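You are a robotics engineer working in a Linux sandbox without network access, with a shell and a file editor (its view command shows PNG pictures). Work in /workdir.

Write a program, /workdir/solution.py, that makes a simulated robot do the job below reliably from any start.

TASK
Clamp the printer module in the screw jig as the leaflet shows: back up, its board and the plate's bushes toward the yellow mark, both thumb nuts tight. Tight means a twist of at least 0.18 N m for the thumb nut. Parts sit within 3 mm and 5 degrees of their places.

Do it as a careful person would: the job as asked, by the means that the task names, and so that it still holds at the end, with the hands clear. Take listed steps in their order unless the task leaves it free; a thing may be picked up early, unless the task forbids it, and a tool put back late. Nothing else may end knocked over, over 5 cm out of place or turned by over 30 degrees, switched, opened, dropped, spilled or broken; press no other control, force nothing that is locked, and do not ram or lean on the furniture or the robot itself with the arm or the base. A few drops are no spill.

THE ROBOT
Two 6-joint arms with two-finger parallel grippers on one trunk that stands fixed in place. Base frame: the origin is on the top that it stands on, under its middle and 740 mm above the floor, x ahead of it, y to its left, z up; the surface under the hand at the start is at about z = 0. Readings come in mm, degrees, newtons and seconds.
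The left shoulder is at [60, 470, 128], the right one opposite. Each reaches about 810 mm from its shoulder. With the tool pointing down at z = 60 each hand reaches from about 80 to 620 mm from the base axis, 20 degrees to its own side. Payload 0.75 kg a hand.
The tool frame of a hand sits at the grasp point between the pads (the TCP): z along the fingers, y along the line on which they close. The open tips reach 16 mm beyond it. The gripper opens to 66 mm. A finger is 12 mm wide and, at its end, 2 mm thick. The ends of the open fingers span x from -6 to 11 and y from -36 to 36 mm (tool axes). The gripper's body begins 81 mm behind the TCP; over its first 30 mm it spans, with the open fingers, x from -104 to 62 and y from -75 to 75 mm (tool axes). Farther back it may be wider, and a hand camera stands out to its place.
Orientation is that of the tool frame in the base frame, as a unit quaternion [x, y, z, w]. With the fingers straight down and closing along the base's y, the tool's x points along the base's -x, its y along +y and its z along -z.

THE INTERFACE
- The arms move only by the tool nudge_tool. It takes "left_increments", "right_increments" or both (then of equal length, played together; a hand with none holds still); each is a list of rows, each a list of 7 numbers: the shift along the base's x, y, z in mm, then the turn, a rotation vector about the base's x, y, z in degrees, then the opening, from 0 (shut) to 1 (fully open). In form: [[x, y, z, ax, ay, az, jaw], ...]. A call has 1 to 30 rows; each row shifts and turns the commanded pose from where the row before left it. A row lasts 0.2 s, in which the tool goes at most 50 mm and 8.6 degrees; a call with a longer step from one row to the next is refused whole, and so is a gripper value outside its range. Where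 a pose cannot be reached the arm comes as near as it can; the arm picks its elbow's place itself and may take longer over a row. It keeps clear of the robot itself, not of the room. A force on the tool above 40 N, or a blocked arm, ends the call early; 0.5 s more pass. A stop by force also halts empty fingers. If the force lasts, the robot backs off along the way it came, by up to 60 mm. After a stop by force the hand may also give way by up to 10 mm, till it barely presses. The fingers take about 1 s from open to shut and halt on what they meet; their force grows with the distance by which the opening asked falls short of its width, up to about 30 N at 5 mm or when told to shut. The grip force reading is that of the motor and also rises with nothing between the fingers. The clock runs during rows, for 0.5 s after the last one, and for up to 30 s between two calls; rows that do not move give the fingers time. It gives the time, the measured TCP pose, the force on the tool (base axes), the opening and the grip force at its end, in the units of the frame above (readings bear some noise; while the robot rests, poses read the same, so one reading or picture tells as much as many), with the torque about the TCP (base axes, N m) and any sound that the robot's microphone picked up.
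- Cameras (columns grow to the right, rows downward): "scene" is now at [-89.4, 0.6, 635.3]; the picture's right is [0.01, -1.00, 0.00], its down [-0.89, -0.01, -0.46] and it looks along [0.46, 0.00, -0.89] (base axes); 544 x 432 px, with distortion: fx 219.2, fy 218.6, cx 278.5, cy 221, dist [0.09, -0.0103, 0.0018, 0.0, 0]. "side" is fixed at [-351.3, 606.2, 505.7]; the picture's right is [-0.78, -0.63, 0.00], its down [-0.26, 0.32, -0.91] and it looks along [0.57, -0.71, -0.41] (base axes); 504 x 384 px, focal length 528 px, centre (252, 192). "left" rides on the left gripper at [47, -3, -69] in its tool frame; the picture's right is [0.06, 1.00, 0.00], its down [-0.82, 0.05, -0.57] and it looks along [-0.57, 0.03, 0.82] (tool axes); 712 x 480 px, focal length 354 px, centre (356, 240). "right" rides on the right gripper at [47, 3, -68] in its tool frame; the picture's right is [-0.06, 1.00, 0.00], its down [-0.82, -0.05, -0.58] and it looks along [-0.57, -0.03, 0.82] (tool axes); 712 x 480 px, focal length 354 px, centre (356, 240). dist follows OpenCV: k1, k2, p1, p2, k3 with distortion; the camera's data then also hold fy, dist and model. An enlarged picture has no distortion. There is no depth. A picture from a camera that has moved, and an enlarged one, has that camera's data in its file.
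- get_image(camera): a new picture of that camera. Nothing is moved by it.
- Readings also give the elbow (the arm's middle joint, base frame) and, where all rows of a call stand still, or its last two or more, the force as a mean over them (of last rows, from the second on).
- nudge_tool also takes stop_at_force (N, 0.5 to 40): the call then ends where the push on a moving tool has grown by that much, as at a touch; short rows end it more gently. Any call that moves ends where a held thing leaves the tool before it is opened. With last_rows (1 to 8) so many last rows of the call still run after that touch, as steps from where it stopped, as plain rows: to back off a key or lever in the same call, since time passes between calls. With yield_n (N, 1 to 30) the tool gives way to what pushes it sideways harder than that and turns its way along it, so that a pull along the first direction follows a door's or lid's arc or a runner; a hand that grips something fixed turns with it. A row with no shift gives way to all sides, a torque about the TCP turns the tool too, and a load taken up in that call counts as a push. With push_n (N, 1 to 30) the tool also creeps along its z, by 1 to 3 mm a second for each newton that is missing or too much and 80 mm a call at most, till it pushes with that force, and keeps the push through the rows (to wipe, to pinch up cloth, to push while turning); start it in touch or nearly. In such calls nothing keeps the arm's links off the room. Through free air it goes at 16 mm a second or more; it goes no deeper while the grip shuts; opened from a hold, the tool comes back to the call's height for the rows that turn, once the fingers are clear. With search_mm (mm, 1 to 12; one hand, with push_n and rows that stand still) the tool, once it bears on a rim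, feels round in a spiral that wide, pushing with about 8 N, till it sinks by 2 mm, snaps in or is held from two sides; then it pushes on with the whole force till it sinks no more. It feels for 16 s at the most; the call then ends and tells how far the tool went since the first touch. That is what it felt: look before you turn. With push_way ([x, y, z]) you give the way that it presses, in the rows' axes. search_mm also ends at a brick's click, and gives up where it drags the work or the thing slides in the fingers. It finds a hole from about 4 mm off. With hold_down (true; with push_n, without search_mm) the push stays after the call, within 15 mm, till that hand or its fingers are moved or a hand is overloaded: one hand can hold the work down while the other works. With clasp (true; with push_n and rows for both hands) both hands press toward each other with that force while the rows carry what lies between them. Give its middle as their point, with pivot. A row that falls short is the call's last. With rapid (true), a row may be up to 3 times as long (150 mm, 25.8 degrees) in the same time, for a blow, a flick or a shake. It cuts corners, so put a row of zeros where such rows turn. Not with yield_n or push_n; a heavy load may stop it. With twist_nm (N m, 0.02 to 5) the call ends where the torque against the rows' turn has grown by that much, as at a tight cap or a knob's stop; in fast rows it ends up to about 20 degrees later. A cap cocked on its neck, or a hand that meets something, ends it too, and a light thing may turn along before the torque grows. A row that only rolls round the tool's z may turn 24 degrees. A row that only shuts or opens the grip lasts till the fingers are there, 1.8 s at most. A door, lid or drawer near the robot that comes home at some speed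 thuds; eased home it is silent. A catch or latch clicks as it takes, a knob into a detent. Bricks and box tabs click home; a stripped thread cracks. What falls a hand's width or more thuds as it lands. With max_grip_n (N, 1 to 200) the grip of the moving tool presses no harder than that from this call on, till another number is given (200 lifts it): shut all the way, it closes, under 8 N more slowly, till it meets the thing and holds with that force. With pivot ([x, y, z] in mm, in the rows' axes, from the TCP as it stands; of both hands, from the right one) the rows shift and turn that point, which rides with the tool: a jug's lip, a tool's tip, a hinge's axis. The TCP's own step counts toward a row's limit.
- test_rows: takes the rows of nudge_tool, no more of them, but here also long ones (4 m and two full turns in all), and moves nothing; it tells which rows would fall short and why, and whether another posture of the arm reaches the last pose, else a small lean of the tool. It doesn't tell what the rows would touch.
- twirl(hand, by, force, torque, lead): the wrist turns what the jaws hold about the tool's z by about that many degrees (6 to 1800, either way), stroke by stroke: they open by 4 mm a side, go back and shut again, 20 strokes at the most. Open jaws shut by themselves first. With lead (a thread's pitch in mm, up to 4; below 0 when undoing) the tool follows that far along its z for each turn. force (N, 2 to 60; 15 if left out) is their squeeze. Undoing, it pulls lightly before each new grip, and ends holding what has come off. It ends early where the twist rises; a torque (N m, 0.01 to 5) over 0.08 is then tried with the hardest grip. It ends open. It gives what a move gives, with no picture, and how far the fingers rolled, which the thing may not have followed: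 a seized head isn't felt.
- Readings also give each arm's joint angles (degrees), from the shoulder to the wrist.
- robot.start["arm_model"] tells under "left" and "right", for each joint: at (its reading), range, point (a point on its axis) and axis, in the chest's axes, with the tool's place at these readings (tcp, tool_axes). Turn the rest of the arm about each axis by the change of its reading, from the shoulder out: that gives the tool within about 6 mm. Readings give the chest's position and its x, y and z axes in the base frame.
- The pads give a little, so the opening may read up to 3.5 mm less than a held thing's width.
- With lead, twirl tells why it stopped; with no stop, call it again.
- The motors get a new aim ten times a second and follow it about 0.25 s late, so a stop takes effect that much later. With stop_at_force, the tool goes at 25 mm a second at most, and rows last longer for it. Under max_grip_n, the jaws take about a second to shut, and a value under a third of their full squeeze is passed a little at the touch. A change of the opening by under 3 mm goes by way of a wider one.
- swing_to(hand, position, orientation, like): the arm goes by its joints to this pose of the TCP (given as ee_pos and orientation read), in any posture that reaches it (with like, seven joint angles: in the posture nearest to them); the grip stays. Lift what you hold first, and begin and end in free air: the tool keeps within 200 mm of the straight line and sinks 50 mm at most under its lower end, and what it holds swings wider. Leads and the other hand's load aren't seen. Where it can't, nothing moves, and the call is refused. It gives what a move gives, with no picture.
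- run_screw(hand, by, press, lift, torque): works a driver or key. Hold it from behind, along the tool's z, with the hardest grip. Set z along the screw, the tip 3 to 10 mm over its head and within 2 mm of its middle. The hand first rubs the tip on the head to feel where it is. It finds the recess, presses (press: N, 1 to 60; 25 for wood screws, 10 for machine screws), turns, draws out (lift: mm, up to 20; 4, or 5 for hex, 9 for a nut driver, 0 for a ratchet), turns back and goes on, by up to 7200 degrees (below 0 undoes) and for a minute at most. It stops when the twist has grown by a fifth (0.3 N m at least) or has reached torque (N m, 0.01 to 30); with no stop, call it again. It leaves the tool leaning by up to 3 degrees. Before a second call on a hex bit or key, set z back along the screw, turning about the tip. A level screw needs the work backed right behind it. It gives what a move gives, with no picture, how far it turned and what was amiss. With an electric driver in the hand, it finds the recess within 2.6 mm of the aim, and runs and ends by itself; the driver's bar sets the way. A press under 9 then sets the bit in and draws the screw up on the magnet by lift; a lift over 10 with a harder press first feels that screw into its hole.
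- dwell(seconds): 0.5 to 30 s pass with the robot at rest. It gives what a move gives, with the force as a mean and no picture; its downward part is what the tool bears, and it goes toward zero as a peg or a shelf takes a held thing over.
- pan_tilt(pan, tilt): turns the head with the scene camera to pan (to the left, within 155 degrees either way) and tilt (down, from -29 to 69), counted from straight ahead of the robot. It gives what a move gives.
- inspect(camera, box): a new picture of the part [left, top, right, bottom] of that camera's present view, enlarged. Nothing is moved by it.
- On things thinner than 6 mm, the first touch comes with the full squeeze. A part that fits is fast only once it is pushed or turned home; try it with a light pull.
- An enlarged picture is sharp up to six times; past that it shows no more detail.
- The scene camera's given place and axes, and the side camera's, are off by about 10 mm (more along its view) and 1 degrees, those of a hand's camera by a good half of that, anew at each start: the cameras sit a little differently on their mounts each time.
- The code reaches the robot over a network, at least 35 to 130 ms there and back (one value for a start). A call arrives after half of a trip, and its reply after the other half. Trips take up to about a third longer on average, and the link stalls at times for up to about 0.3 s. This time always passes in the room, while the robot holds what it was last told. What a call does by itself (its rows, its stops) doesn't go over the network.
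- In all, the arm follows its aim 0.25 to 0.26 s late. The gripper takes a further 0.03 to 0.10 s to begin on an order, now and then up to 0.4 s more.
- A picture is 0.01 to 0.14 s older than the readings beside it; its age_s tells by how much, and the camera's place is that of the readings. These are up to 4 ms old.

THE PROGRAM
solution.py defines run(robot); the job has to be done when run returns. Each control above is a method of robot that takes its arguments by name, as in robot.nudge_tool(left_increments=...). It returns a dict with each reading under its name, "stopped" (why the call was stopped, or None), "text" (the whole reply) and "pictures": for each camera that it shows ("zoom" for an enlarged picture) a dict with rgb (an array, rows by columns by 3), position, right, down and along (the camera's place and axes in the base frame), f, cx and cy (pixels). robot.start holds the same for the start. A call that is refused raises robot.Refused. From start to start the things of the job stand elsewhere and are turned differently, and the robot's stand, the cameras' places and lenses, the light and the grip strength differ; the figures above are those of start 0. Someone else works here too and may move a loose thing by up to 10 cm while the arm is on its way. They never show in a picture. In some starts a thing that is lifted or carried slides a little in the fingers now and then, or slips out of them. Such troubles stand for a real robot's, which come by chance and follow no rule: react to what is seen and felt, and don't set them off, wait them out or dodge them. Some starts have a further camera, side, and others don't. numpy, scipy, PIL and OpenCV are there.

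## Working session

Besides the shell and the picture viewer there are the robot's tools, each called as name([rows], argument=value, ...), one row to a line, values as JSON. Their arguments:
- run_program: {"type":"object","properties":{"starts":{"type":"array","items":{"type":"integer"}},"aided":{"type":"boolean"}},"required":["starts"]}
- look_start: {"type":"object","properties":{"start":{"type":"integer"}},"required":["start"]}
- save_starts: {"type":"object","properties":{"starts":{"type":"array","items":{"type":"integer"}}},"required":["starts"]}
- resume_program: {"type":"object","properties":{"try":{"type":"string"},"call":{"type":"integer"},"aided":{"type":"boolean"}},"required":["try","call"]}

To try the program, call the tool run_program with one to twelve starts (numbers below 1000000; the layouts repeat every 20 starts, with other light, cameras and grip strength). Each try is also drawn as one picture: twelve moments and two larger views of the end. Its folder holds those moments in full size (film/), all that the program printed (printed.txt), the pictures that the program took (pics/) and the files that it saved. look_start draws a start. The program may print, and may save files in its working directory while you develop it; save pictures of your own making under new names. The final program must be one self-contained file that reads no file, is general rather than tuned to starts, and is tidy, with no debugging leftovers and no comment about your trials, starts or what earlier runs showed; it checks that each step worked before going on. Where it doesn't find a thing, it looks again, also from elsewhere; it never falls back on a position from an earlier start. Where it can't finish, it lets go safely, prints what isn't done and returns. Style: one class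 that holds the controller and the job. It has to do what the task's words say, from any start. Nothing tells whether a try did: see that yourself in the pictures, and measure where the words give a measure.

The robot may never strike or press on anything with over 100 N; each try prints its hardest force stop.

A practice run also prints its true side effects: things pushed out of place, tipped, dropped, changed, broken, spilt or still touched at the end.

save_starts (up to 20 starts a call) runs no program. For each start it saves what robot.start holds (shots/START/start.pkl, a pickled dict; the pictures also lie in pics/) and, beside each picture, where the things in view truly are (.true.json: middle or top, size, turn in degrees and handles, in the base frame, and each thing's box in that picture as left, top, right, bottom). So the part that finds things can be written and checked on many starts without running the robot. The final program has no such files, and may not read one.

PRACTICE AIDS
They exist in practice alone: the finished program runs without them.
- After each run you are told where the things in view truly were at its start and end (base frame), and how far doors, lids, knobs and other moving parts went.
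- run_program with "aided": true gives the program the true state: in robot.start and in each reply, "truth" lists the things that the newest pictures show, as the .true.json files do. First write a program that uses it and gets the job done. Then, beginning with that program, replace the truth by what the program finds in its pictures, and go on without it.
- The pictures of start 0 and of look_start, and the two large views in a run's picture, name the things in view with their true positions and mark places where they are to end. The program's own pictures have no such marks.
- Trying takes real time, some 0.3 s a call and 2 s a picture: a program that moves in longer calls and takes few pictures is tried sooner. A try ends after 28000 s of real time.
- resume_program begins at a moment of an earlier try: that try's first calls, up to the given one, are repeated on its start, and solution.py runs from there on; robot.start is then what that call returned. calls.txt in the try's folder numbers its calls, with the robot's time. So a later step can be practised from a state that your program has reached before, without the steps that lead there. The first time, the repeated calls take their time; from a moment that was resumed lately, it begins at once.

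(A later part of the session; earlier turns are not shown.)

View /workdir/w/m1.png

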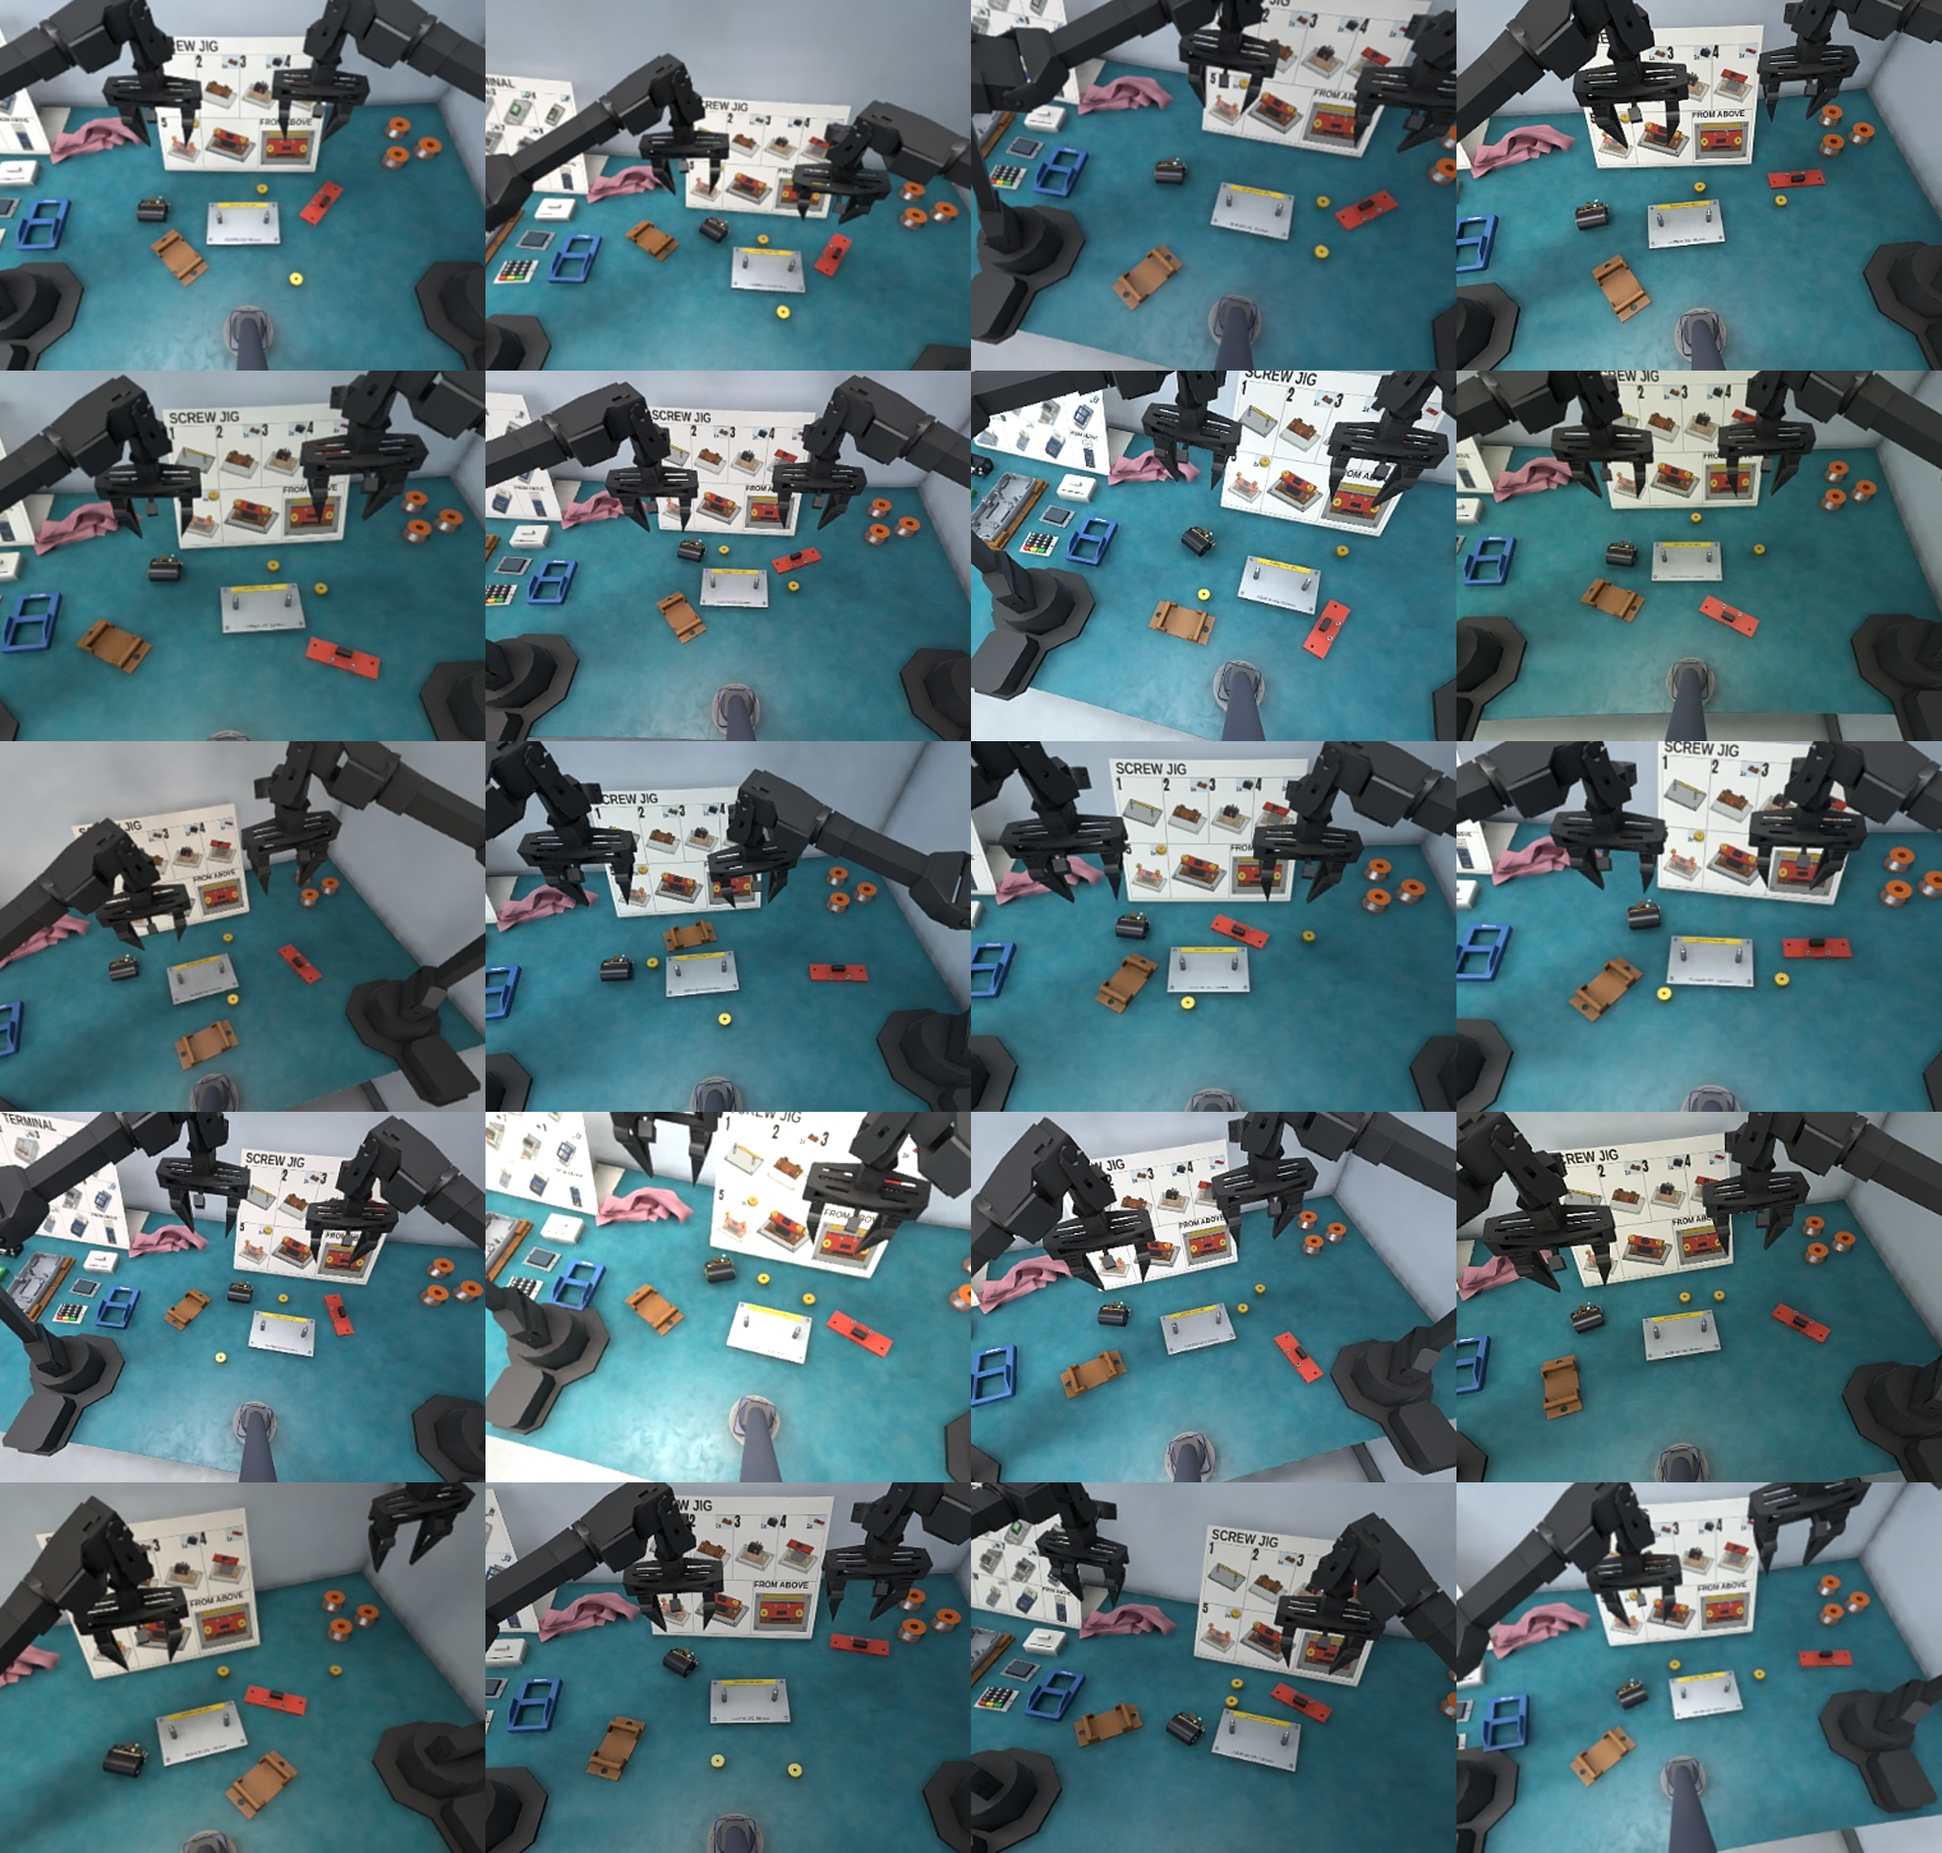

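```bash
cd /workdir; python3 -c "
import json,pickle
for i in range(20):
    d=json.load(open(f'shots/{i}/pics/000_scene.true.json'))
    s=pickle.load(open(f'shots/{i}/start.pkl','rb'))
    print(i,list(s['pictures']),s['left_ee_pos'],s['right_ee_pos'],s['pictures']['scene']['position'],s['head pan, tilt'],s['arm_model']['left']['point'][1], s['chest position'])
    for t in d['things']:
        if t['name'] in ('module nest','bare printer module','guide plate','thumb nut','screw jig leaflet'): print('   ',t['name'],t['centre'],t.get('size'),t.get('yaw'),t.get('tilt'))
    print('    others',[(t['name'],t['centre'][:2]) for t in d['things'] if t['name'] not in ('module nest','bare printer module','guide plate','thumb nut','screw jig leaflet')])
"
```

```text
0 ['scene', 'right', 'left', 'side'] [323.3, 143.7, 236.0] [337.0, -108.9, 235.2] [-8.940e+01  6.000e-01  6.353e+02] [0.6, 62.5] [60.0, 470.0, 0.0] [0.0, 0.1, 128.1]
    module nest [175.0, 164.0, 11.0] [140.0, 70.0, 21.0] -137.0 0
    bare printer module [300.0, 241.0, 16.0] [71.0, 62.0, 32.0] 87.0 180
    guide plate [329.0, -197.0, 11.0] [140.0, 47.0, 22.0] -39.0 0
    thumb nut [115.0, -110.0, 8.0] [28.0, 28.0, 16.0] 167.0 0
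    thumb nut [367.0, -41.0, 8.0] [28.0, 28.0, 16.0] 12.0 0
    screw jig leaflet [531.0, 17.0, 133.0] [420.0, 193.0, 265.0] -91.0 0
    others [('solder reel', [465.0, -410.0]), ('top case', [265.0, 500.0]), ('pink display cloth', [544.0, 438.0])]
1 ['scene', 'right', 'left', 'side'] [343.4, 89.6, 256.2] [308.4, -173.4, 236.2] [-76.9   4.8 648.2] [3.3, 52.9] [60.0, 470.0, 0.0] [-0.0, 0.2, 127.8]
    module nest [388.0, 226.0, 11.0] [140.0, 70.0, 21.0] 57.0 0
    bare printer module [431.0, 55.0, 16.0] [71.0, 62.0, 32.0] 58.0 180
    guide plate [379.0, -269.0, 11.0] [140.0, 47.0, 22.0] -32.0 0
    thumb nut [201.0, -122.0, 8.0] [28.0, 28.0, 16.0] -144.0 0
    thumb nut [405.0, -81.0, 8.0] [28.0, 28.0, 16.0] -44.0 0
    screw jig leaflet [607.0, -62.0, 133.0] [420.0, 193.0, 265.0] -92.0 0
    others [('top case', [315.0, 400.0]), ('pink display cloth', [594.0, 338.0])]
2 ['scene', 'right', 'left', 'side'] [340.3, 99.8, 235.6] [311.2, -169.6, 236.5] [-95.2  15.3 631.9] [13.3, 65.3] [60.0, 470.0, 0.0] [-0.2, 0.1, 127.8]
    module nest [55.0, 201.0, 11.0] [140.0, 70.0, 21.0] 148.0 0
    bare printer module [323.0, 233.0, 16.0] [71.0, 62.0, 32.0] 100.0 180
    guide plate [327.0, -245.0, 11.0] [140.0, 47.0, 22.0] 131.0 0
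    thumb nut [193.0, -153.0, 8.0] [28.0, 28.0, 16.0] 117.0 0
    thumb nut [321.0, -146.0, 8.0] [28.0, 28.0, 16.0] -91.0 0
    screw jig leaflet [580.0, -19.0, 133.0] [420.0, 193.0, 265.0] -91.0 0
    others [('solder reel', [465.0, -410.0]), ('solder reel', [575.0, -440.0]), ('solder reel', [495.0, -500.0]), ('pink display cloth', [544.0, 438.0])]
3 ['scene', 'right', 'left', 'side'] [283.7, 63.0, 275.8] [358.9, -215.0, 236.1] [-90.3  -5.8 634.7] [-4.8, 63.0] [60.0, 470.0, 0.0] [-0.1, 0.0, 127.9]
    module nest [124.0, 164.0, 11.0] [140.0, 70.0, 21.0] 31.0 0
    bare printer module [308.0, 234.0, 16.0] [71.0, 62.0, 32.0] 98.0 180
    guide plate [371.0, -293.0, 11.0] [140.0, 47.0, 22.0] -91.0 0
    thumb nut [367.0, -37.0, 8.0] [28.0, 28.0, 16.0] 35.0 0
    thumb nut [302.0, -234.0, 8.0] [28.0, 28.0, 16.0] -59.0 0
    screw jig leaflet [547.0, 16.0, 133.0] [420.0, 193.0, 265.0] -94.0 0
    others [('solder reel', [465.0, -410.0]), ('solder reel', [575.0, -440.0]), ('solder reel', [495.0, -500.0])]
4 ['scene', 'right', 'left', 'side'] [342.8, 91.2, 235.0] [295.3, -196.1, 298.8] [-81.1  -5.2 643.4] [-3.8, 56.3] [60.0, 470.0, 0.0] [-0.1, -0.2, 128.1]
    module nest [246.0, 227.0, 11.0] [140.0, 70.0, 21.0] 58.0 0
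    bare printer module [436.0, 131.0, 16.0] [71.0, 62.0, 32.0] 85.0 180
    guide plate [184.0, -243.0, 11.0] [140.0, 47.0, 22.0] 66.0 0
    thumb nut [430.0, -131.0, 8.0] [28.0, 28.0, 16.0] 49.0 0
    thumb nut [354.0, -232.0, 8.0] [28.0, 28.0, 16.0] -166.0 0
    screw jig leaflet [608.0, -111.0, 133.0] [420.0, 193.0, 265.0] -90.0 0
    others [('top case', [315.0, 400.0]), ('pink display cloth', [594.0, 338.0])]
5 ['scene', 'right', 'left', 'side'] [317.1, 157.6, 235.4] [332.7, -121.4, 235.6] [-85.7   3.6 638.7] [2.8, 59.8] [60.0, 470.0, 0.0] [0.1, 0.2, 128.0]
    module nest [224.0, 147.0, 11.0] [140.0, 70.0, 21.0] 37.0 0
    bare printer module [437.0, 140.0, 16.0] [71.0, 62.0, 32.0] 76.0 180
    guide plate [419.0, -169.0, 11.0] [140.0, 47.0, 22.0] 114.0 0
    thumb nut [444.0, 44.0, 8.0] [28.0, 28.0, 16.0] -86.0 0
    thumb nut [322.0, -150.0, 8.0] [28.0, 28.0, 16.0] -79.0 0
    screw jig leaflet [617.0, 38.0, 133.0] [420.0, 193.0, 265.0] -92.0 0
    others [('solder reel', [515.0, -410.0]), ('top case', [315.0, 500.0])]
6 ['scene', 'right', 'left', 'side'] [309.4, 172.6, 236.3] [336.8, -109.5, 234.8] [-93.9  18.1 633.4] [15.4, 64.0] [60.0, 470.0, 0.0] [0.2, 0.0, 128.0]
    module nest [110.0, 156.0, 11.0] [140.0, 70.0, 21.0] 87.0 0
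    bare printer module [334.0, 184.0, 16.0] [71.0, 62.0, 32.0] 62.0 180
    guide plate [183.0, -161.0, 11.0] [140.0, 47.0, 22.0] 161.0 0
    thumb nut [186.0, 127.0, 8.0] [28.0, 28.0, 16.0] 52.0 0
    thumb nut [395.0, -172.0, 8.0] [28.0, 28.0, 16.0] -177.0 0
    screw jig leaflet [566.0, -49.0, 133.0] [420.0, 193.0, 265.0] -90.0 0
    others [('top case', [265.0, 450.0]), ('pink display cloth', [544.0, 388.0]), ('solder reel', [465.0, -460.0])]
7 ['scene', 'right', 'left', 'side'] [325.1, 141.6, 235.4] [332.7, -121.7, 235.2] [-9.270e+01 -4.000e-01  6.325e+02] [-0.3, 64.8] [60.0, 470.0, 0.0] [0.0, -0.1, 127.9]
    module nest [205.0, 192.0, 11.0] [140.0, 70.0, 21.0] 66.0 0
    bare printer module [333.0, 181.0, 16.0] [71.0, 62.0, 32.0] 82.0 180
    guide plate [160.0, -92.0, 11.0] [140.0, 47.0, 22.0] -120.0 0
    thumb nut [458.0, -15.0, 8.0] [28.0, 28.0, 16.0] 27.0 0
    thumb nut [349.0, -183.0, 8.0] [28.0, 28.0, 16.0] -155.0 0
    screw jig leaflet [599.0, 19.0, 133.0] [420.0, 193.0, 265.0] -88.0 0
    others [('solder reel', [515.0, -410.0]), ('top case', [315.0, 500.0])]
8 ['scene', 'right', 'left', 'side'] [288.5, 30.1, 234.2] [272.6, -226.4, 317.4] [-84.6 -23.8 643.4] [-17.5, 56.3] [60.0, 470.0, 0.0] [-0.0, 0.0, 128.1]
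    module nest [130.0, -9.0, 11.0] [140.0, 70.0, 21.0] 98.0 0
    bare printer module [408.0, 163.0, 16.0] [71.0, 62.0, 32.0] 89.0 180
    guide plate [281.0, -322.0, 11.0] [140.0, 47.0, 22.0] -164.0 0
    thumb nut [431.0, -148.0, 8.0] [28.0, 28.0, 16.0] -57.0 0
    thumb nut [220.0, -102.0, 8.0] [28.0, 28.0, 16.0] -79.0 0
    screw jig leaflet [624.0, -40.0, 133.0] [420.0, 193.0, 265.0] -90.0 0
    others []
9 ['scene', 'right', 'left', 'side'] [316.6, 159.7, 288.1] [336.6, -108.9, 235.1] [-83.4  -7.9 641.2] [-5.8, 57.9] [60.0, 470.0, 0.0] [-0.1, 0.1, 127.9]
    module nest [444.0, 35.0, 11.0] [140.0, 70.0, 21.0] -79.0 0
    bare printer module [347.0, 223.0, 16.0] [71.0, 62.0, 32.0] 87.0 180
    guide plate [282.0, -339.0, 11.0] [140.0, 47.0, 22.0] 82.0 0
    thumb nut [357.0, 134.0, 8.0] [28.0, 28.0, 16.0] -85.0 0
    thumb nut [180.0, -36.0, 8.0] [28.0, 28.0, 16.0] 87.0 0
    screw jig leaflet [630.0, 28.0, 133.0] [420.0, 193.0, 265.0] -90.0 0
    others [('solder reel', [515.0, -410.0]), ('top case', [315.0, 500.0])]
10 ['scene', 'right', 'left', 'side'] [299.9, 189.4, 268.8] [328.9, -132.3, 236.1] [-8.350e+01 -2.000e-01  6.408e+02] [-0.2, 58.3] [60.0, 470.0, 0.0] [-0.0, -0.1, 127.9]
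    module nest [285.0, 190.0, 11.0] [140.0, 70.0, 21.0] 151.0 0
    bare printer module [435.0, 196.0, 16.0] [71.0, 62.0, 32.0] 82.0 180
    guide plate [428.0, -65.0, 11.0] [140.0, 47.0, 22.0] -118.0 0
    thumb nut [227.0, 53.0, 8.0] [28.0, 28.0, 16.0] -31.0 0
    thumb nut [405.0, -228.0, 8.0] [28.0, 28.0, 16.0] -42.0 0
    screw jig leaflet [624.0, 10.0, 133.0] [420.0, 193.0, 265.0] -90.0 0
    others [('top case', [315.0, 500.0]), ('solder reel', [515.0, -410.0])]
11 ['scene', 'right', 'left', 'side'] [316.2, 159.8, 236.0] [335.1, -114.9, 235.2] [-85.6   4.5 638.8] [3.5, 59.8] [60.0, 470.0, 0.0] [0.0, -0.0, 128.0]
    module nest [242.0, 222.0, 11.0] [140.0, 70.0, 21.0] 143.0 0
    bare printer module [426.0, 168.0, 16.0] [71.0, 62.0, 32.0] 102.0 180
    guide plate [362.0, -218.0, 11.0] [140.0, 47.0, 22.0] 93.0 0
    thumb nut [228.0, 101.0, 8.0] [28.0, 28.0, 16.0] -91.0 0
    thumb nut [274.0, -137.0, 8.0] [28.0, 28.0, 16.0] -117.0 0
    screw jig leaflet [602.0, -70.0, 133.0] [420.0, 193.0, 265.0] -95.0 0
    others [('top case', [315.0, 500.0]), ('solder reel', [515.0, -410.0])]
12 ['scene', 'right', 'left', 'side'] [320.5, 152.3, 287.5] [338.5, -104.1, 235.1] [-92.2  13.2 633.9] [11.0, 63.7] [60.0, 470.0, 0.0] [0.1, -0.1, 128.1]
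    module nest [299.0, 249.0, 11.0] [140.0, 70.0, 21.0] -26.0 0
    bare printer module [380.0, 103.0, 16.0] [71.0, 62.0, 32.0] 89.0 180
    guide plate [361.0, -196.0, 11.0] [140.0, 47.0, 22.0] 18.0 0
    thumb nut [156.0, 116.0, 8.0] [28.0, 28.0, 16.0] -154.0 0
    thumb nut [383.0, -30.0, 8.0] [28.0, 28.0, 16.0] -121.0 0
    screw jig leaflet [578.0, -65.0, 133.0] [420.0, 193.0, 265.0] -89.0 0
    others [('top case', [265.0, 450.0]), ('pink display cloth', [544.0, 388.0]), ('solder reel', [465.0, -460.0])]
13 ['scene', 'right', 'left', 'side'] [279.5, 218.1, 328.4] [283.1, -63.3, 260.2] [-97.9  17.4 630.4] [15.7, 66.7] [60.0, 470.0, 0.0] [-0.1, -0.2, 127.8]
    module nest [204.0, 298.0, 11.0] [140.0, 70.0, 21.0] -118.0 0
    bare printer module [351.0, 171.0, 16.0] [71.0, 62.0, 32.0] 117.0 180
    guide plate [267.0, -190.0, 11.0] [140.0, 47.0, 22.0] -110.0 0
    thumb nut [354.0, 57.0, 8.0] [28.0, 28.0, 16.0] 143.0 0
    thumb nut [324.0, -63.0, 8.0] [28.0, 28.0, 16.0] 23.0 0
    screw jig leaflet [524.0, 10.0, 133.0] [420.0, 193.0, 265.0] -90.0 0
    others [('top case', [215.0, 500.0]), ('pink display cloth', [494.0, 438.0])]
14 ['scene', 'right', 'left', 'side'] [286.3, 50.1, 274.0] [287.5, -207.3, 304.6] [-88.7 -19.6 638.2] [-15.4, 60.2] [60.0, 470.0, 0.0] [-0.0, 0.0, 128.1]
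    module nest [257.0, 182.0, 11.0] [140.0, 70.0, 21.0] -76.0 0
    bare printer module [413.0, 117.0, 16.0] [71.0, 62.0, 32.0] 69.0 180
    guide plate [168.0, -314.0, 11.0] [140.0, 47.0, 22.0] 13.0 0
    thumb nut [395.0, -295.0, 8.0] [28.0, 28.0, 16.0] -55.0 0
    thumb nut [341.0, -226.0, 8.0] [28.0, 28.0, 16.0] 165.0 0
    screw jig leaflet [615.0, -57.0, 133.0] [420.0, 193.0, 265.0] -89.0 0
    others [('top case', [315.0, 400.0])]
15 ['scene', 'right', 'left', 'side'] [266.9, 113.9, 289.5] [312.9, -166.7, 277.0] [-86.4 -11.3 638.8] [-8.7, 59.8] [60.0, 470.0, 0.0] [-0.1, 0.1, 128.0]
    module nest [229.0, 240.0, 11.0] [140.0, 70.0, 21.0] -172.0 0
    bare printer module [397.0, 185.0, 16.0] [71.0, 62.0, 32.0] 106.0 180
    guide plate [302.0, -345.0, 11.0] [140.0, 47.0, 22.0] -136.0 0
    thumb nut [415.0, -158.0, 8.0] [28.0, 28.0, 16.0] 30.0 0
    thumb nut [425.0, -67.0, 8.0] [28.0, 28.0, 16.0] 89.0 0
    screw jig leaflet [616.0, -8.0, 133.0] [420.0, 193.0, 265.0] -87.0 0
    others [('top case', [315.0, 450.0]), ('solder reel', [515.0, -460.0])]
16 ['scene', 'right', 'left', 'side'] [290.0, 10.5, 234.6] [364.3, -446.9, 277.8] [-85.3 -21.  641.9] [-15.7, 57.5] [60.0, 470.0, 0.0] [0.2, -0.0, 127.9]
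    module nest [118.0, -133.0, 11.0] [140.0, 70.0, 21.0] 117.0 0
    bare printer module [239.0, 122.0, 16.0] [71.0, 62.0, 32.0] 61.0 180
    guide plate [303.0, -226.0, 11.0] [140.0, 47.0, 22.0] 58.0 0
    thumb nut [342.0, -393.0, 8.0] [28.0, 28.0, 16.0] 119.0 0
    thumb nut [414.0, -127.0, 8.0] [28.0, 28.0, 16.0] 144.0 0
    screw jig leaflet [578.0, -33.0, 133.0] [420.0, 193.0, 265.0] -89.0 0
    others [('solder reel', [465.0, -460.0]), ('solder reel', [495.0, -550.0]), ('solder reel', [575.0, -490.0])]
17 ['scene', 'right', 'left', 'side'] [342.5, 92.2, 235.4] [356.3, -218.9, 235.7] [-8.530e+01 -5.000e-01  6.389e+02] [-0.4, 59.7] [60.0, 470.0, 0.0] [-0.0, 0.1, 127.9]
    module nest [205.0, 250.0, 11.0] [140.0, 70.0, 21.0] -17.0 0
    bare printer module [431.0, 126.0, 16.0] [71.0, 62.0, 32.0] 54.0 180
    guide plate [483.0, -328.0, 11.0] [140.0, 47.0, 22.0] -104.0 0
    thumb nut [141.0, -125.0, 8.0] [28.0, 28.0, 16.0] 167.0 0
    thumb nut [163.0, 33.0, 8.0] [28.0, 28.0, 16.0] 12.0 0
    screw jig leaflet [616.0, -8.0, 133.0] [420.0, 193.0, 265.0] -94.0 0
    others [('solder reel', [515.0, -460.0]), ('top case', [315.0, 450.0]), ('solder reel', [545.0, -550.0]), ('solder reel', [625.0, -490.0])]
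18 ['scene', 'right', 'left', 'side'] [414.7, 373.1, 236.1] [351.0, -49.7, 233.5] [-82.1  20.6 645.1] [14.9, 55.2] [60.0, 470.0, 0.0] [0.0, -0.1, 127.8]
    module nest [268.0, 347.0, 11.0] [140.0, 70.0, 21.0] 128.0 0
    bare printer module [298.0, 170.0, 16.0] [71.0, 62.0, 32.0] 69.0 180
    guide plate [445.0, -73.0, 11.0] [140.0, 47.0, 22.0] -112.0 0
    thumb nut [455.0, 86.0, 8.0] [28.0, 28.0, 16.0] -137.0 0
    thumb nut [397.0, 87.0, 8.0] [28.0, 28.0, 16.0] 99.0 0
    screw jig leaflet [624.0, 10.0, 133.0] [420.0, 193.0, 265.0] -90.0 0
    others [('top case', [315.0, 500.0]), ('pink display cloth', [594.0, 438.0]), ('printer cover', [465.0, 610.0]), ('display', [365.0, 625.0]), ('keypad', [270.0, 625.0])]
19 ['scene', 'right', 'left', 'side'] [289.2, 24.7, 234.4] [273.8, -223.8, 328.4] [-96.4  -9.7 630.2] [-8.6, 66.9] [60.0, 470.0, 0.0] [-0.1, -0.0, 128.0]
    module nest [94.0, 181.0, 11.0] [140.0, 70.0, 21.0] 125.0 0
    bare printer module [243.0, 102.0, 16.0] [71.0, 62.0, 32.0] 108.0 180
    guide plate [275.0, -447.0, 11.0] [140.0, 47.0, 22.0] 82.0 0
    thumb nut [250.0, -248.0, 8.0] [28.0, 28.0, 16.0] -54.0 0
    thumb nut [316.0, -22.0, 8.0] [28.0, 28.0, 16.0] 148.0 0
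    screw jig leaflet [504.0, -60.0, 133.0] [420.0, 193.0, 265.0] -92.0 0
    others [('pink display cloth', [494.0, 338.0]), ('top case', [215.0, 400.0]), ('solder reel', [415.0, -510.0])]
```

```bash
cd /workdir; cat > solution.py <<'EOF'
import numpy as np, json
def run(robot):
    r = robot.start
    print(r.keys())
    print(r.get('truth'))
    r = robot.nudge_tool(left_increments=[[-5,20,0,0,0,0,1]]*10, right_increments=[[-5,-20,0,0,0,0,1]]*10)
    print(r['text'])
    print(r.keys(), r['pictures'].keys())
    r = robot.get_image(camera='scene')
    print(r['text'])
    for box in ([205,60,350,180],[210,65,285,125],[275,65,350,125],[210,120,285,180],[275,120,350,180],[245,185,320,240],[195,210,270,270],[185,180,240,225],[315,175,370,220]):
        r = robot.inspect(camera='scene', box=box)
        print(r['text'], {k:(v if k!='rgb' else v.shape) for k,v in r['pictures']['zoom'].items()})
EOF
```

```text
(no output)
```

run_program(starts=[0], aided=true)

```text
start 0: the program ran to its end; ended at 3 s after 11 calls; force stops 0; side effects: none; picture: runs/002_start0/film.png
truly, at the start (base frame, mm): module nest middle [175.0, 164.0, 11.0], turned -137.0 degrees; bare printer module middle [300.0, 241.0, 16.0], turned 87.0 degrees; guide plate middle [329.0, -197.0, 11.0], turned -39.0 degrees; thumb nut middle [115.0, -110.0, 8.0], turned 167.0 degrees; thumb nut middle [367.0, -41.0, 8.0], turned 12.0 degrees; screw jig leaflet middle [531.0, 17.0, 133.0], turned -91.0 degrees; solder reel middle [465.0, -410.0, 15.0], turned 130.0 degrees; top case middle [265.0, 500.0, 16.0], turned -88.0 degrees; pink display cloth middle [544.0, 438.0, 20.0]
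truly, at the end (base frame, mm): module nest middle [175.0, 164.0, 11.0], turned -137.0 degrees; bare printer module middle [300.0, 241.0, 16.0], turned 87.0 degrees; guide plate middle [329.0, -197.0, 11.0], turned -39.0 degrees; thumb nut middle [115.0, -110.0, 8.0], turned 167.0 degrees; thumb nut middle [367.0, -41.0, 8.0], turned 12.0 degrees; top case middle [265.0, 500.0, 16.0], turned -88.0 degrees; solder reel middle [465.0, -410.0, 15.0], turned 130.0 degrees; pink display cloth middle [544.0, 438.0, 20.0]; display middle [315.0, 625.0, 5.0], turned -93.0 degrees; keypad middle [220.0, 625.0, 7.0], turned -85.0 degrees; solder reel middle [495.0, -500.0, 15.0], turned 90.0 degrees; printer cover middle [415.0, 610.0, 18.0], turned -86.0 degrees; solder reel middle [575.0, -440.0, 15.0], turned 170.0 degrees; screw jig leaflet middle [531.0, 17.0, 133.0], turned -91.0 degrees
.4611,  0.0045, -0.8873]), 'f': 832.1, 'cx': 275.5, 'cy': 589.6, 'age_s': 0.1, 'rgb': (435, 544, 3)}
7.41 times; it has an f, cx and cy of its own {'position': array([-89.4,   0.7, 635.3]), 'right': array([ 0.0098, -1.    ,  0.    ]), 'down': array([-0.8873, -0.0087, -0.4611]), 'along': array([ 0.4611,  0.0045, -0.8873]), 'f': 1624.3, 'cx': 496.5, 'cy': 1125.6, 'age_s': 0.08, 'rgb': (435, 544, 3)}
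7.43 times; it has an f, cx and cy of its own {'position': array([-89.4,   0.7, 635.3]), 'right': array([ 0.0098, -1.    ,  0.    ]), 'down': array([-0.8873, -0.0087, -0.4611]), 'along': array([ 0.4611,  0.0045, -0.8873]), 'f': 1627.8, 'cx': 25.3, 'cy': 1127.2, 'age_s': 0.079, 'rgb': (435, 544, 3)}
7.33 times; it has an f, cx and cy of its own {'position': array([-89.4,   0.7, 635.3]), 'right': array([ 0.0098, -1.    ,  0.    ]), 'down': array([-0.8873, -0.0087, -0.4611]), 'along': array([ 0.4611,  0.0045, -0.8873]), 'f': 1606.0, 'cx': 496.5, 'cy': 731.9, 'age_s': 0.103, 'rgb': (435, 544, 3)}
7.33 times; it has an f, cx and cy of its own {'position': array([-89.4,   0.7, 635.3]), 'right': array([ 0.0098, -1.    ,  0.    ]), 'down': array([-0.8873, -0.0087, -0.4611]), 'along': array([ 0.4611,  0.0045, -0.8873]), 'f': 1607.7, 'cx': 25.6, 'cy': 732.5, 'age_s': 0.103, 'rgb': (435, 544, 3)}
7.27 times; it has an f, cx and cy of its own {'position': array([-89.4,   0.7, 635.3]), 'right': array([ 0.0098, -1.    ,  0.    ]), 'down': array([-0.8873, -0.0087, -0.4611]), 'along': array([ 0.4611,  0.0045, -0.8873]), 'f': 1594.6, 'cx': 242.8, 'cy': 279.3, 'age_s': 0.106, 'rgb': (435, 544, 3)}
7.26 times; it has an f, cx and cy of its own {'position': array([-89.4,   0.7, 635.3]), 'right': array([ 0.0098, -1.    ,  0.    ]), 'down': array([-0.8873, -0.0087, -0.4611]), 'along': array([ 0.4611,  0.0045, -0.8873]), 'f': 1592.1, 'cx': 602.1, 'cy': 80.2, 'age_s': 0.096, 'rgb': (435, 544, 3)}
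9.69 times; it has an f, cx and cy of its own {'position': array([-89.4,   0.7, 635.3]), 'right': array([ 0.0098, -1.    ,  0.    ]), 'down': array([-0.8873, -0.0087, -0.4611]), 'along': array([ 0.4611,  0.0045, -0.8873]), 'f': 2124.6, 'cx': 903.3, 'cy': 396.7, 'age_s': 0.099, 'rgb': (435, 544, 3)}
9.69 times; it has an f, cx and cy of its own {'position': array([-89.4,   0.7, 635.3]), 'right': array([ 0.0098, -1.    ,  0.    ]), 'down': array([-0.8873, -0.0087, -0.4611]), 'along': array([ 0.4611,  0.0045, -0.8873]), 'f': 2124.6, 'cx': -340.7, 'cy': 444.7, 'age_s': 0.079, 'rgb': (435, 544, 3)}
```

```bash
cd /workdir; ls -R runs/002_start0; head -c 4000 runs/002_start0/printed.txt; cat runs/002_start0/calls.txt
```

```text
runs/002_start0:
calls.txt
film
film.png
pics
printed.txt
solution.py

runs/002_start0/film:
00_0s.png
01_0s.png
02_0s.png
03_3s.png
04_3s.png
05_3s.png
06_3s.png
07_3s.png
08_3s.png
09_3s.png
10_3s.png
11_3s.png

runs/002_start0/pics:
000_left.json
000_left.png
000_right.json
000_right.png
000_scene.json
000_scene.png
000_side.json
000_side.png
002_scene.json
002_scene.png
003_zoom.json
003_zoom.png
004_zoom.json
004_zoom.png
005_zoom.json
005_zoom.png
006_zoom.json
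006_zoom.png
007_zoom.json
007_zoom.png
008_zoom.json
008_zoom.png
009_zoom.json
009_zoom.png
010_zoom.json
010_zoom.png
011_zoom.json
011_zoom.png
dict_keys(['stopped', 'text', 't', 'left_ee_pos', 'left_orientation', 'left_contact_force', 'left_torque', 'left_grip_width', 'left_finger_force', 'left_joint angles', 'left_elbow', 'right_ee_pos', 'right_orientation', 'right_contact_force', 'right_torque', 'right_grip_width', 'right_finger_force', 'right_joint angles', 'right_elbow', 'chest position', 'chest axes', 'head pan, tilt', 'truth', 'pictures', 'arm_model'])
[{'name': 'module nest', 'centre': [175.0, 164.0, 11.0], 'size': [140.0, 70.0, 21.0], 'yaw': -137.0, 'tilt': 0, 'foot_top_z': [0.0, 21.0]}, {'name': 'bare printer module', 'centre': [300.0, 241.0, 16.0], 'size': [71.0, 62.0, 32.0], 'yaw': 87.0, 'tilt': 180, 'foot_top_z': [0.0, 32.0]}, {'name': 'guide plate', 'centre': [329.0, -197.0, 11.0], 'size': [140.0, 47.0, 22.0], 'yaw': -39.0, 'tilt': 0, 'foot_top_z': [0.0, 22.0]}, {'name': 'thumb nut', 'centre': [115.0, -110.0, 8.0], 'size': [28.0, 28.0, 16.0], 'yaw': 167.0, 'tilt': 0, 'foot_top_z': [0.0, 16.0]}, {'name': 'thumb nut', 'centre': [367.0, -41.0, 8.0], 'size': [28.0, 28.0, 16.0], 'yaw': 12.0, 'tilt': 0, 'foot_top_z': [0.0, 16.0]}, {'name': 'screw jig leaflet', 'centre': [531.0, 17.0, 133.0], 'size': [420.0, 193.0, 265.0], 'yaw': -91.0, 'tilt': 0, 'foot_top_z': [0.0, 265.0]}, {'name': 'solder reel', 'centre': [465.0, -410.0, 15.0], 'size': [54.0, 54.0, 29.0], 'yaw': 130.0, 'tilt': 0, 'foot_top_z': [0.0, 29.0]}, {'name': 'top case', 'centre': [265.0, 500.0, 16.0], 'size': [86.0, 139.0, 32.0], 'yaw': -88.0, 'tilt': 0, 'foot_top_z': [0.0, 32.0]}, {'name': 'pink display cloth', 'centre': [544.0, 438.0, 20.0], 'corners': [[456.0, 539.0, 6.0], [552.0, 313.0, 1.0], [585.0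, 303.0, 1.0], [543.0, 542.0, 15.0]], 'top_z': 72.0}]
t: 2.6
left_ee_pos: [276.2, 341.3, 238.9]
left_orientation: [0.001, 1.0, 0.001, -0.007]
left_contact_force: [7.2, -5.4, 4.0]
left_torque: [-0.08, -0.31, 0.01]
left_grip_width: 66.1
left_finger_force: 0.1
left_joint angles: [30.5, -19.8, 0.0, 108.2, 0.3, 92.4, 30.4]
left_elbow: [17.7, 492.5, 426.7]
right_ee_pos: [288.5, -307.3, 238.2]
right_orientation: [-0.001, 1.0, -0.004, -0.002]
right_contact_force: [6.3, 6.4, 3.3]
right_torque: [-0.02, -0.13, -0.07]
right_grip_width: 66.3
right_finger_force: 0.1
right_joint angles: [35.6, -14.6, 0.0, 103.7, -0.2, 91.3, 35.4]
right_elbow: [44.9, -481.0, 434.5]
left joints allow a turn about the tool's z of: [200.0, -140.0]
right joints allow a turn about the tool's z of: [140.0, -210.0]
chest position: [0.0, 0.1, 128.1]
chest axes: [[1.0, 0.0, 0.0], [0.0, 1.0, 0.0], [0.0, 0.0, 1.0]]
head pan, tilt: [0.6, 62.5]
dict_keys(['stopped', 'text', 't', 'left_ee_pos', 'left_orientation', 'left_contact_force', 'left_torque', 'left_grip_width', 'left_finger_force', 'left_joint angles', 'left_elbow', 'right_ee_pos', 'right_orientation', 'right_contact_force', 'right_torque', 'right_grip_width', 'right_finger_force', 'right_joint angles', 'right_elbow', "left joints allow a turn about the tool's z of", "right joints allow a turn about the tool's z of", 'chest position', 'chest axes', 'head pan, tilt', 'truth', 'pictures']) dict_keys([])
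taken
3.80 times; it has an f, cx and cy of its own {'position': array([-89.4,   0.7, 635.3]), 'right': array([ 0.0098, -1.    ,  0.    ]), 'down': array([-0.8873, -0.0087, -0.4611]), 'along': array([ 0.4611,  0.0045, -0.8873]), 'f': 832.1, 'cx': 275.5, 'cy': 589.6, 'age_s': 0.1, 'rgb': (435, 544, 3)}
7.41 times; it has an f, cx and cy of its own {'position': array([-89.4,   0.7, 635.3]), 'right': array([ 0.0098, -1.    ,  0.    ]), 'down': array([-0.8873, -0.0087, -0.4611]), 'along': array([ 0.4611,  0.0045, -0.8873]), 'f': 1624.3, 'cx': 496.5, 'cy': 1125.6, 'age_s': 0.08, 'rgb': (435, 544, 3)}
7.43 times; it has an f, cx and cy of its own {'position': array([-89.4,   0.7, 635.3]), 'right': array([ 0.0098, -1.    ,  0.    ]), 'down': array([-0.8873, -0.0087, -0.4611]), 'along': array([ 0.4611,  0.0045, -0.8873]), 'f': 1627.8, 'cx': 25.3, 'cy': 1127.2, 'age_s': 0.079, 'rgb': (435, 544, 3)}
7.1 2.6 s nudge_tool
2 2.7 s get_image
3 2.8 s inspect
4 2.8 s inspect
5 2.9 s inspect
6 3.0 s inspect
7 3.1 s inspect
8 3.2 s inspect
9 3.3 s inspect
10 3.4 s inspect
11 3.4 s inspect
```

View /workdir/runs/002_start0/film.png

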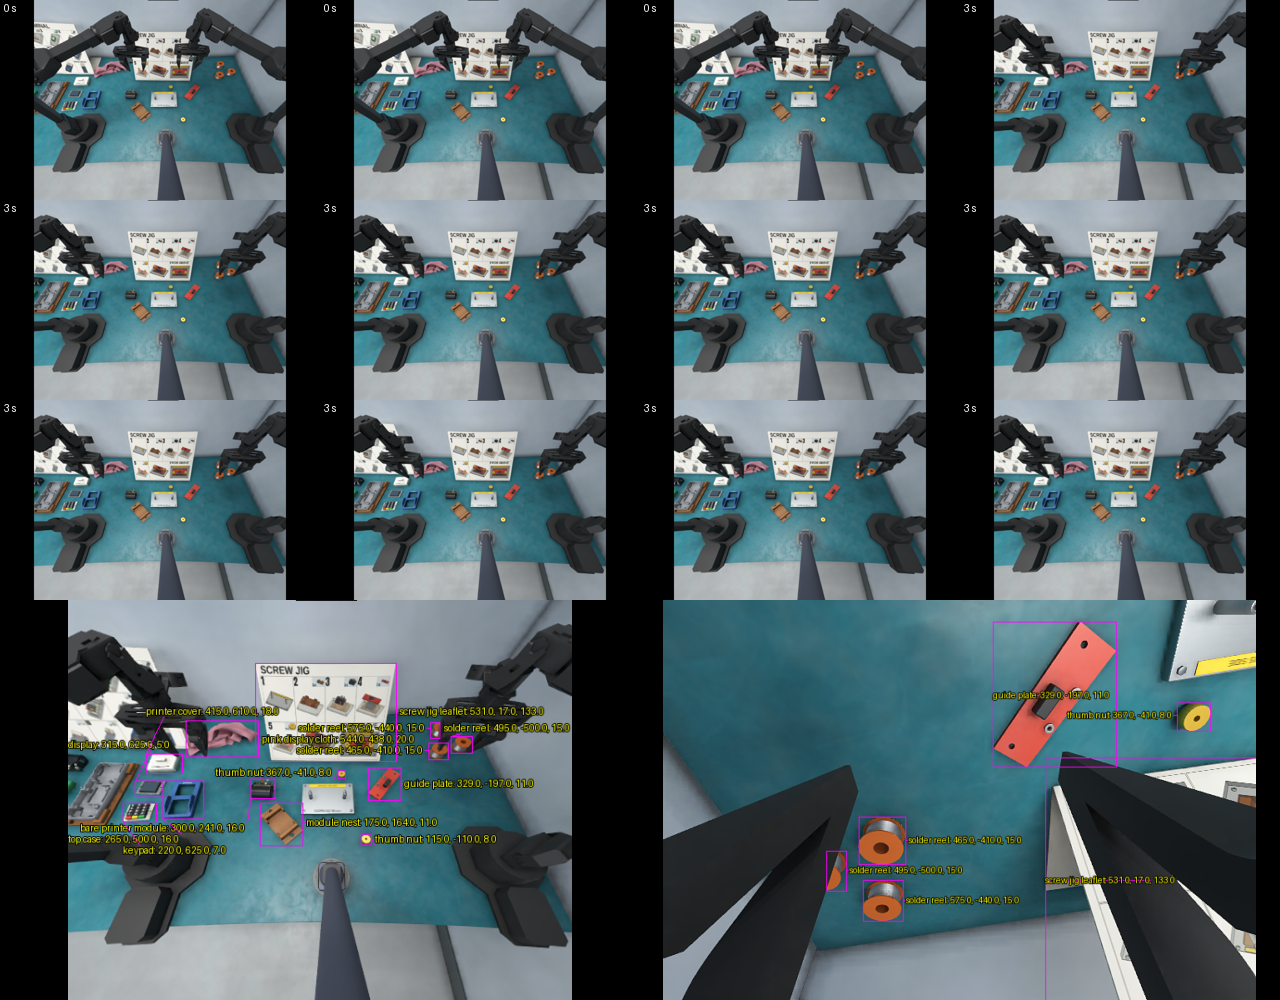

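```bash
cd /workdir; python3 -c "
import cv2,numpy as np
r=lambda i:cv2.resize(cv2.imread(f'runs/002_start0/pics/{i:03d}_zoom.png'),None,fx=1.6,fy=1.6,interpolation=cv2.INTER_CUBIC)
cv2.imwrite('w/a.png',np.vstack([np.hstack([r(4),r(5)]),np.hstack([r(6),r(7)])]))
cv2.imwrite('w/b.png',np.vstack([np.hstack([r(8),r(9)]),np.hstack([r(10),r(11)])]))
"
```

```text
(no output)
```

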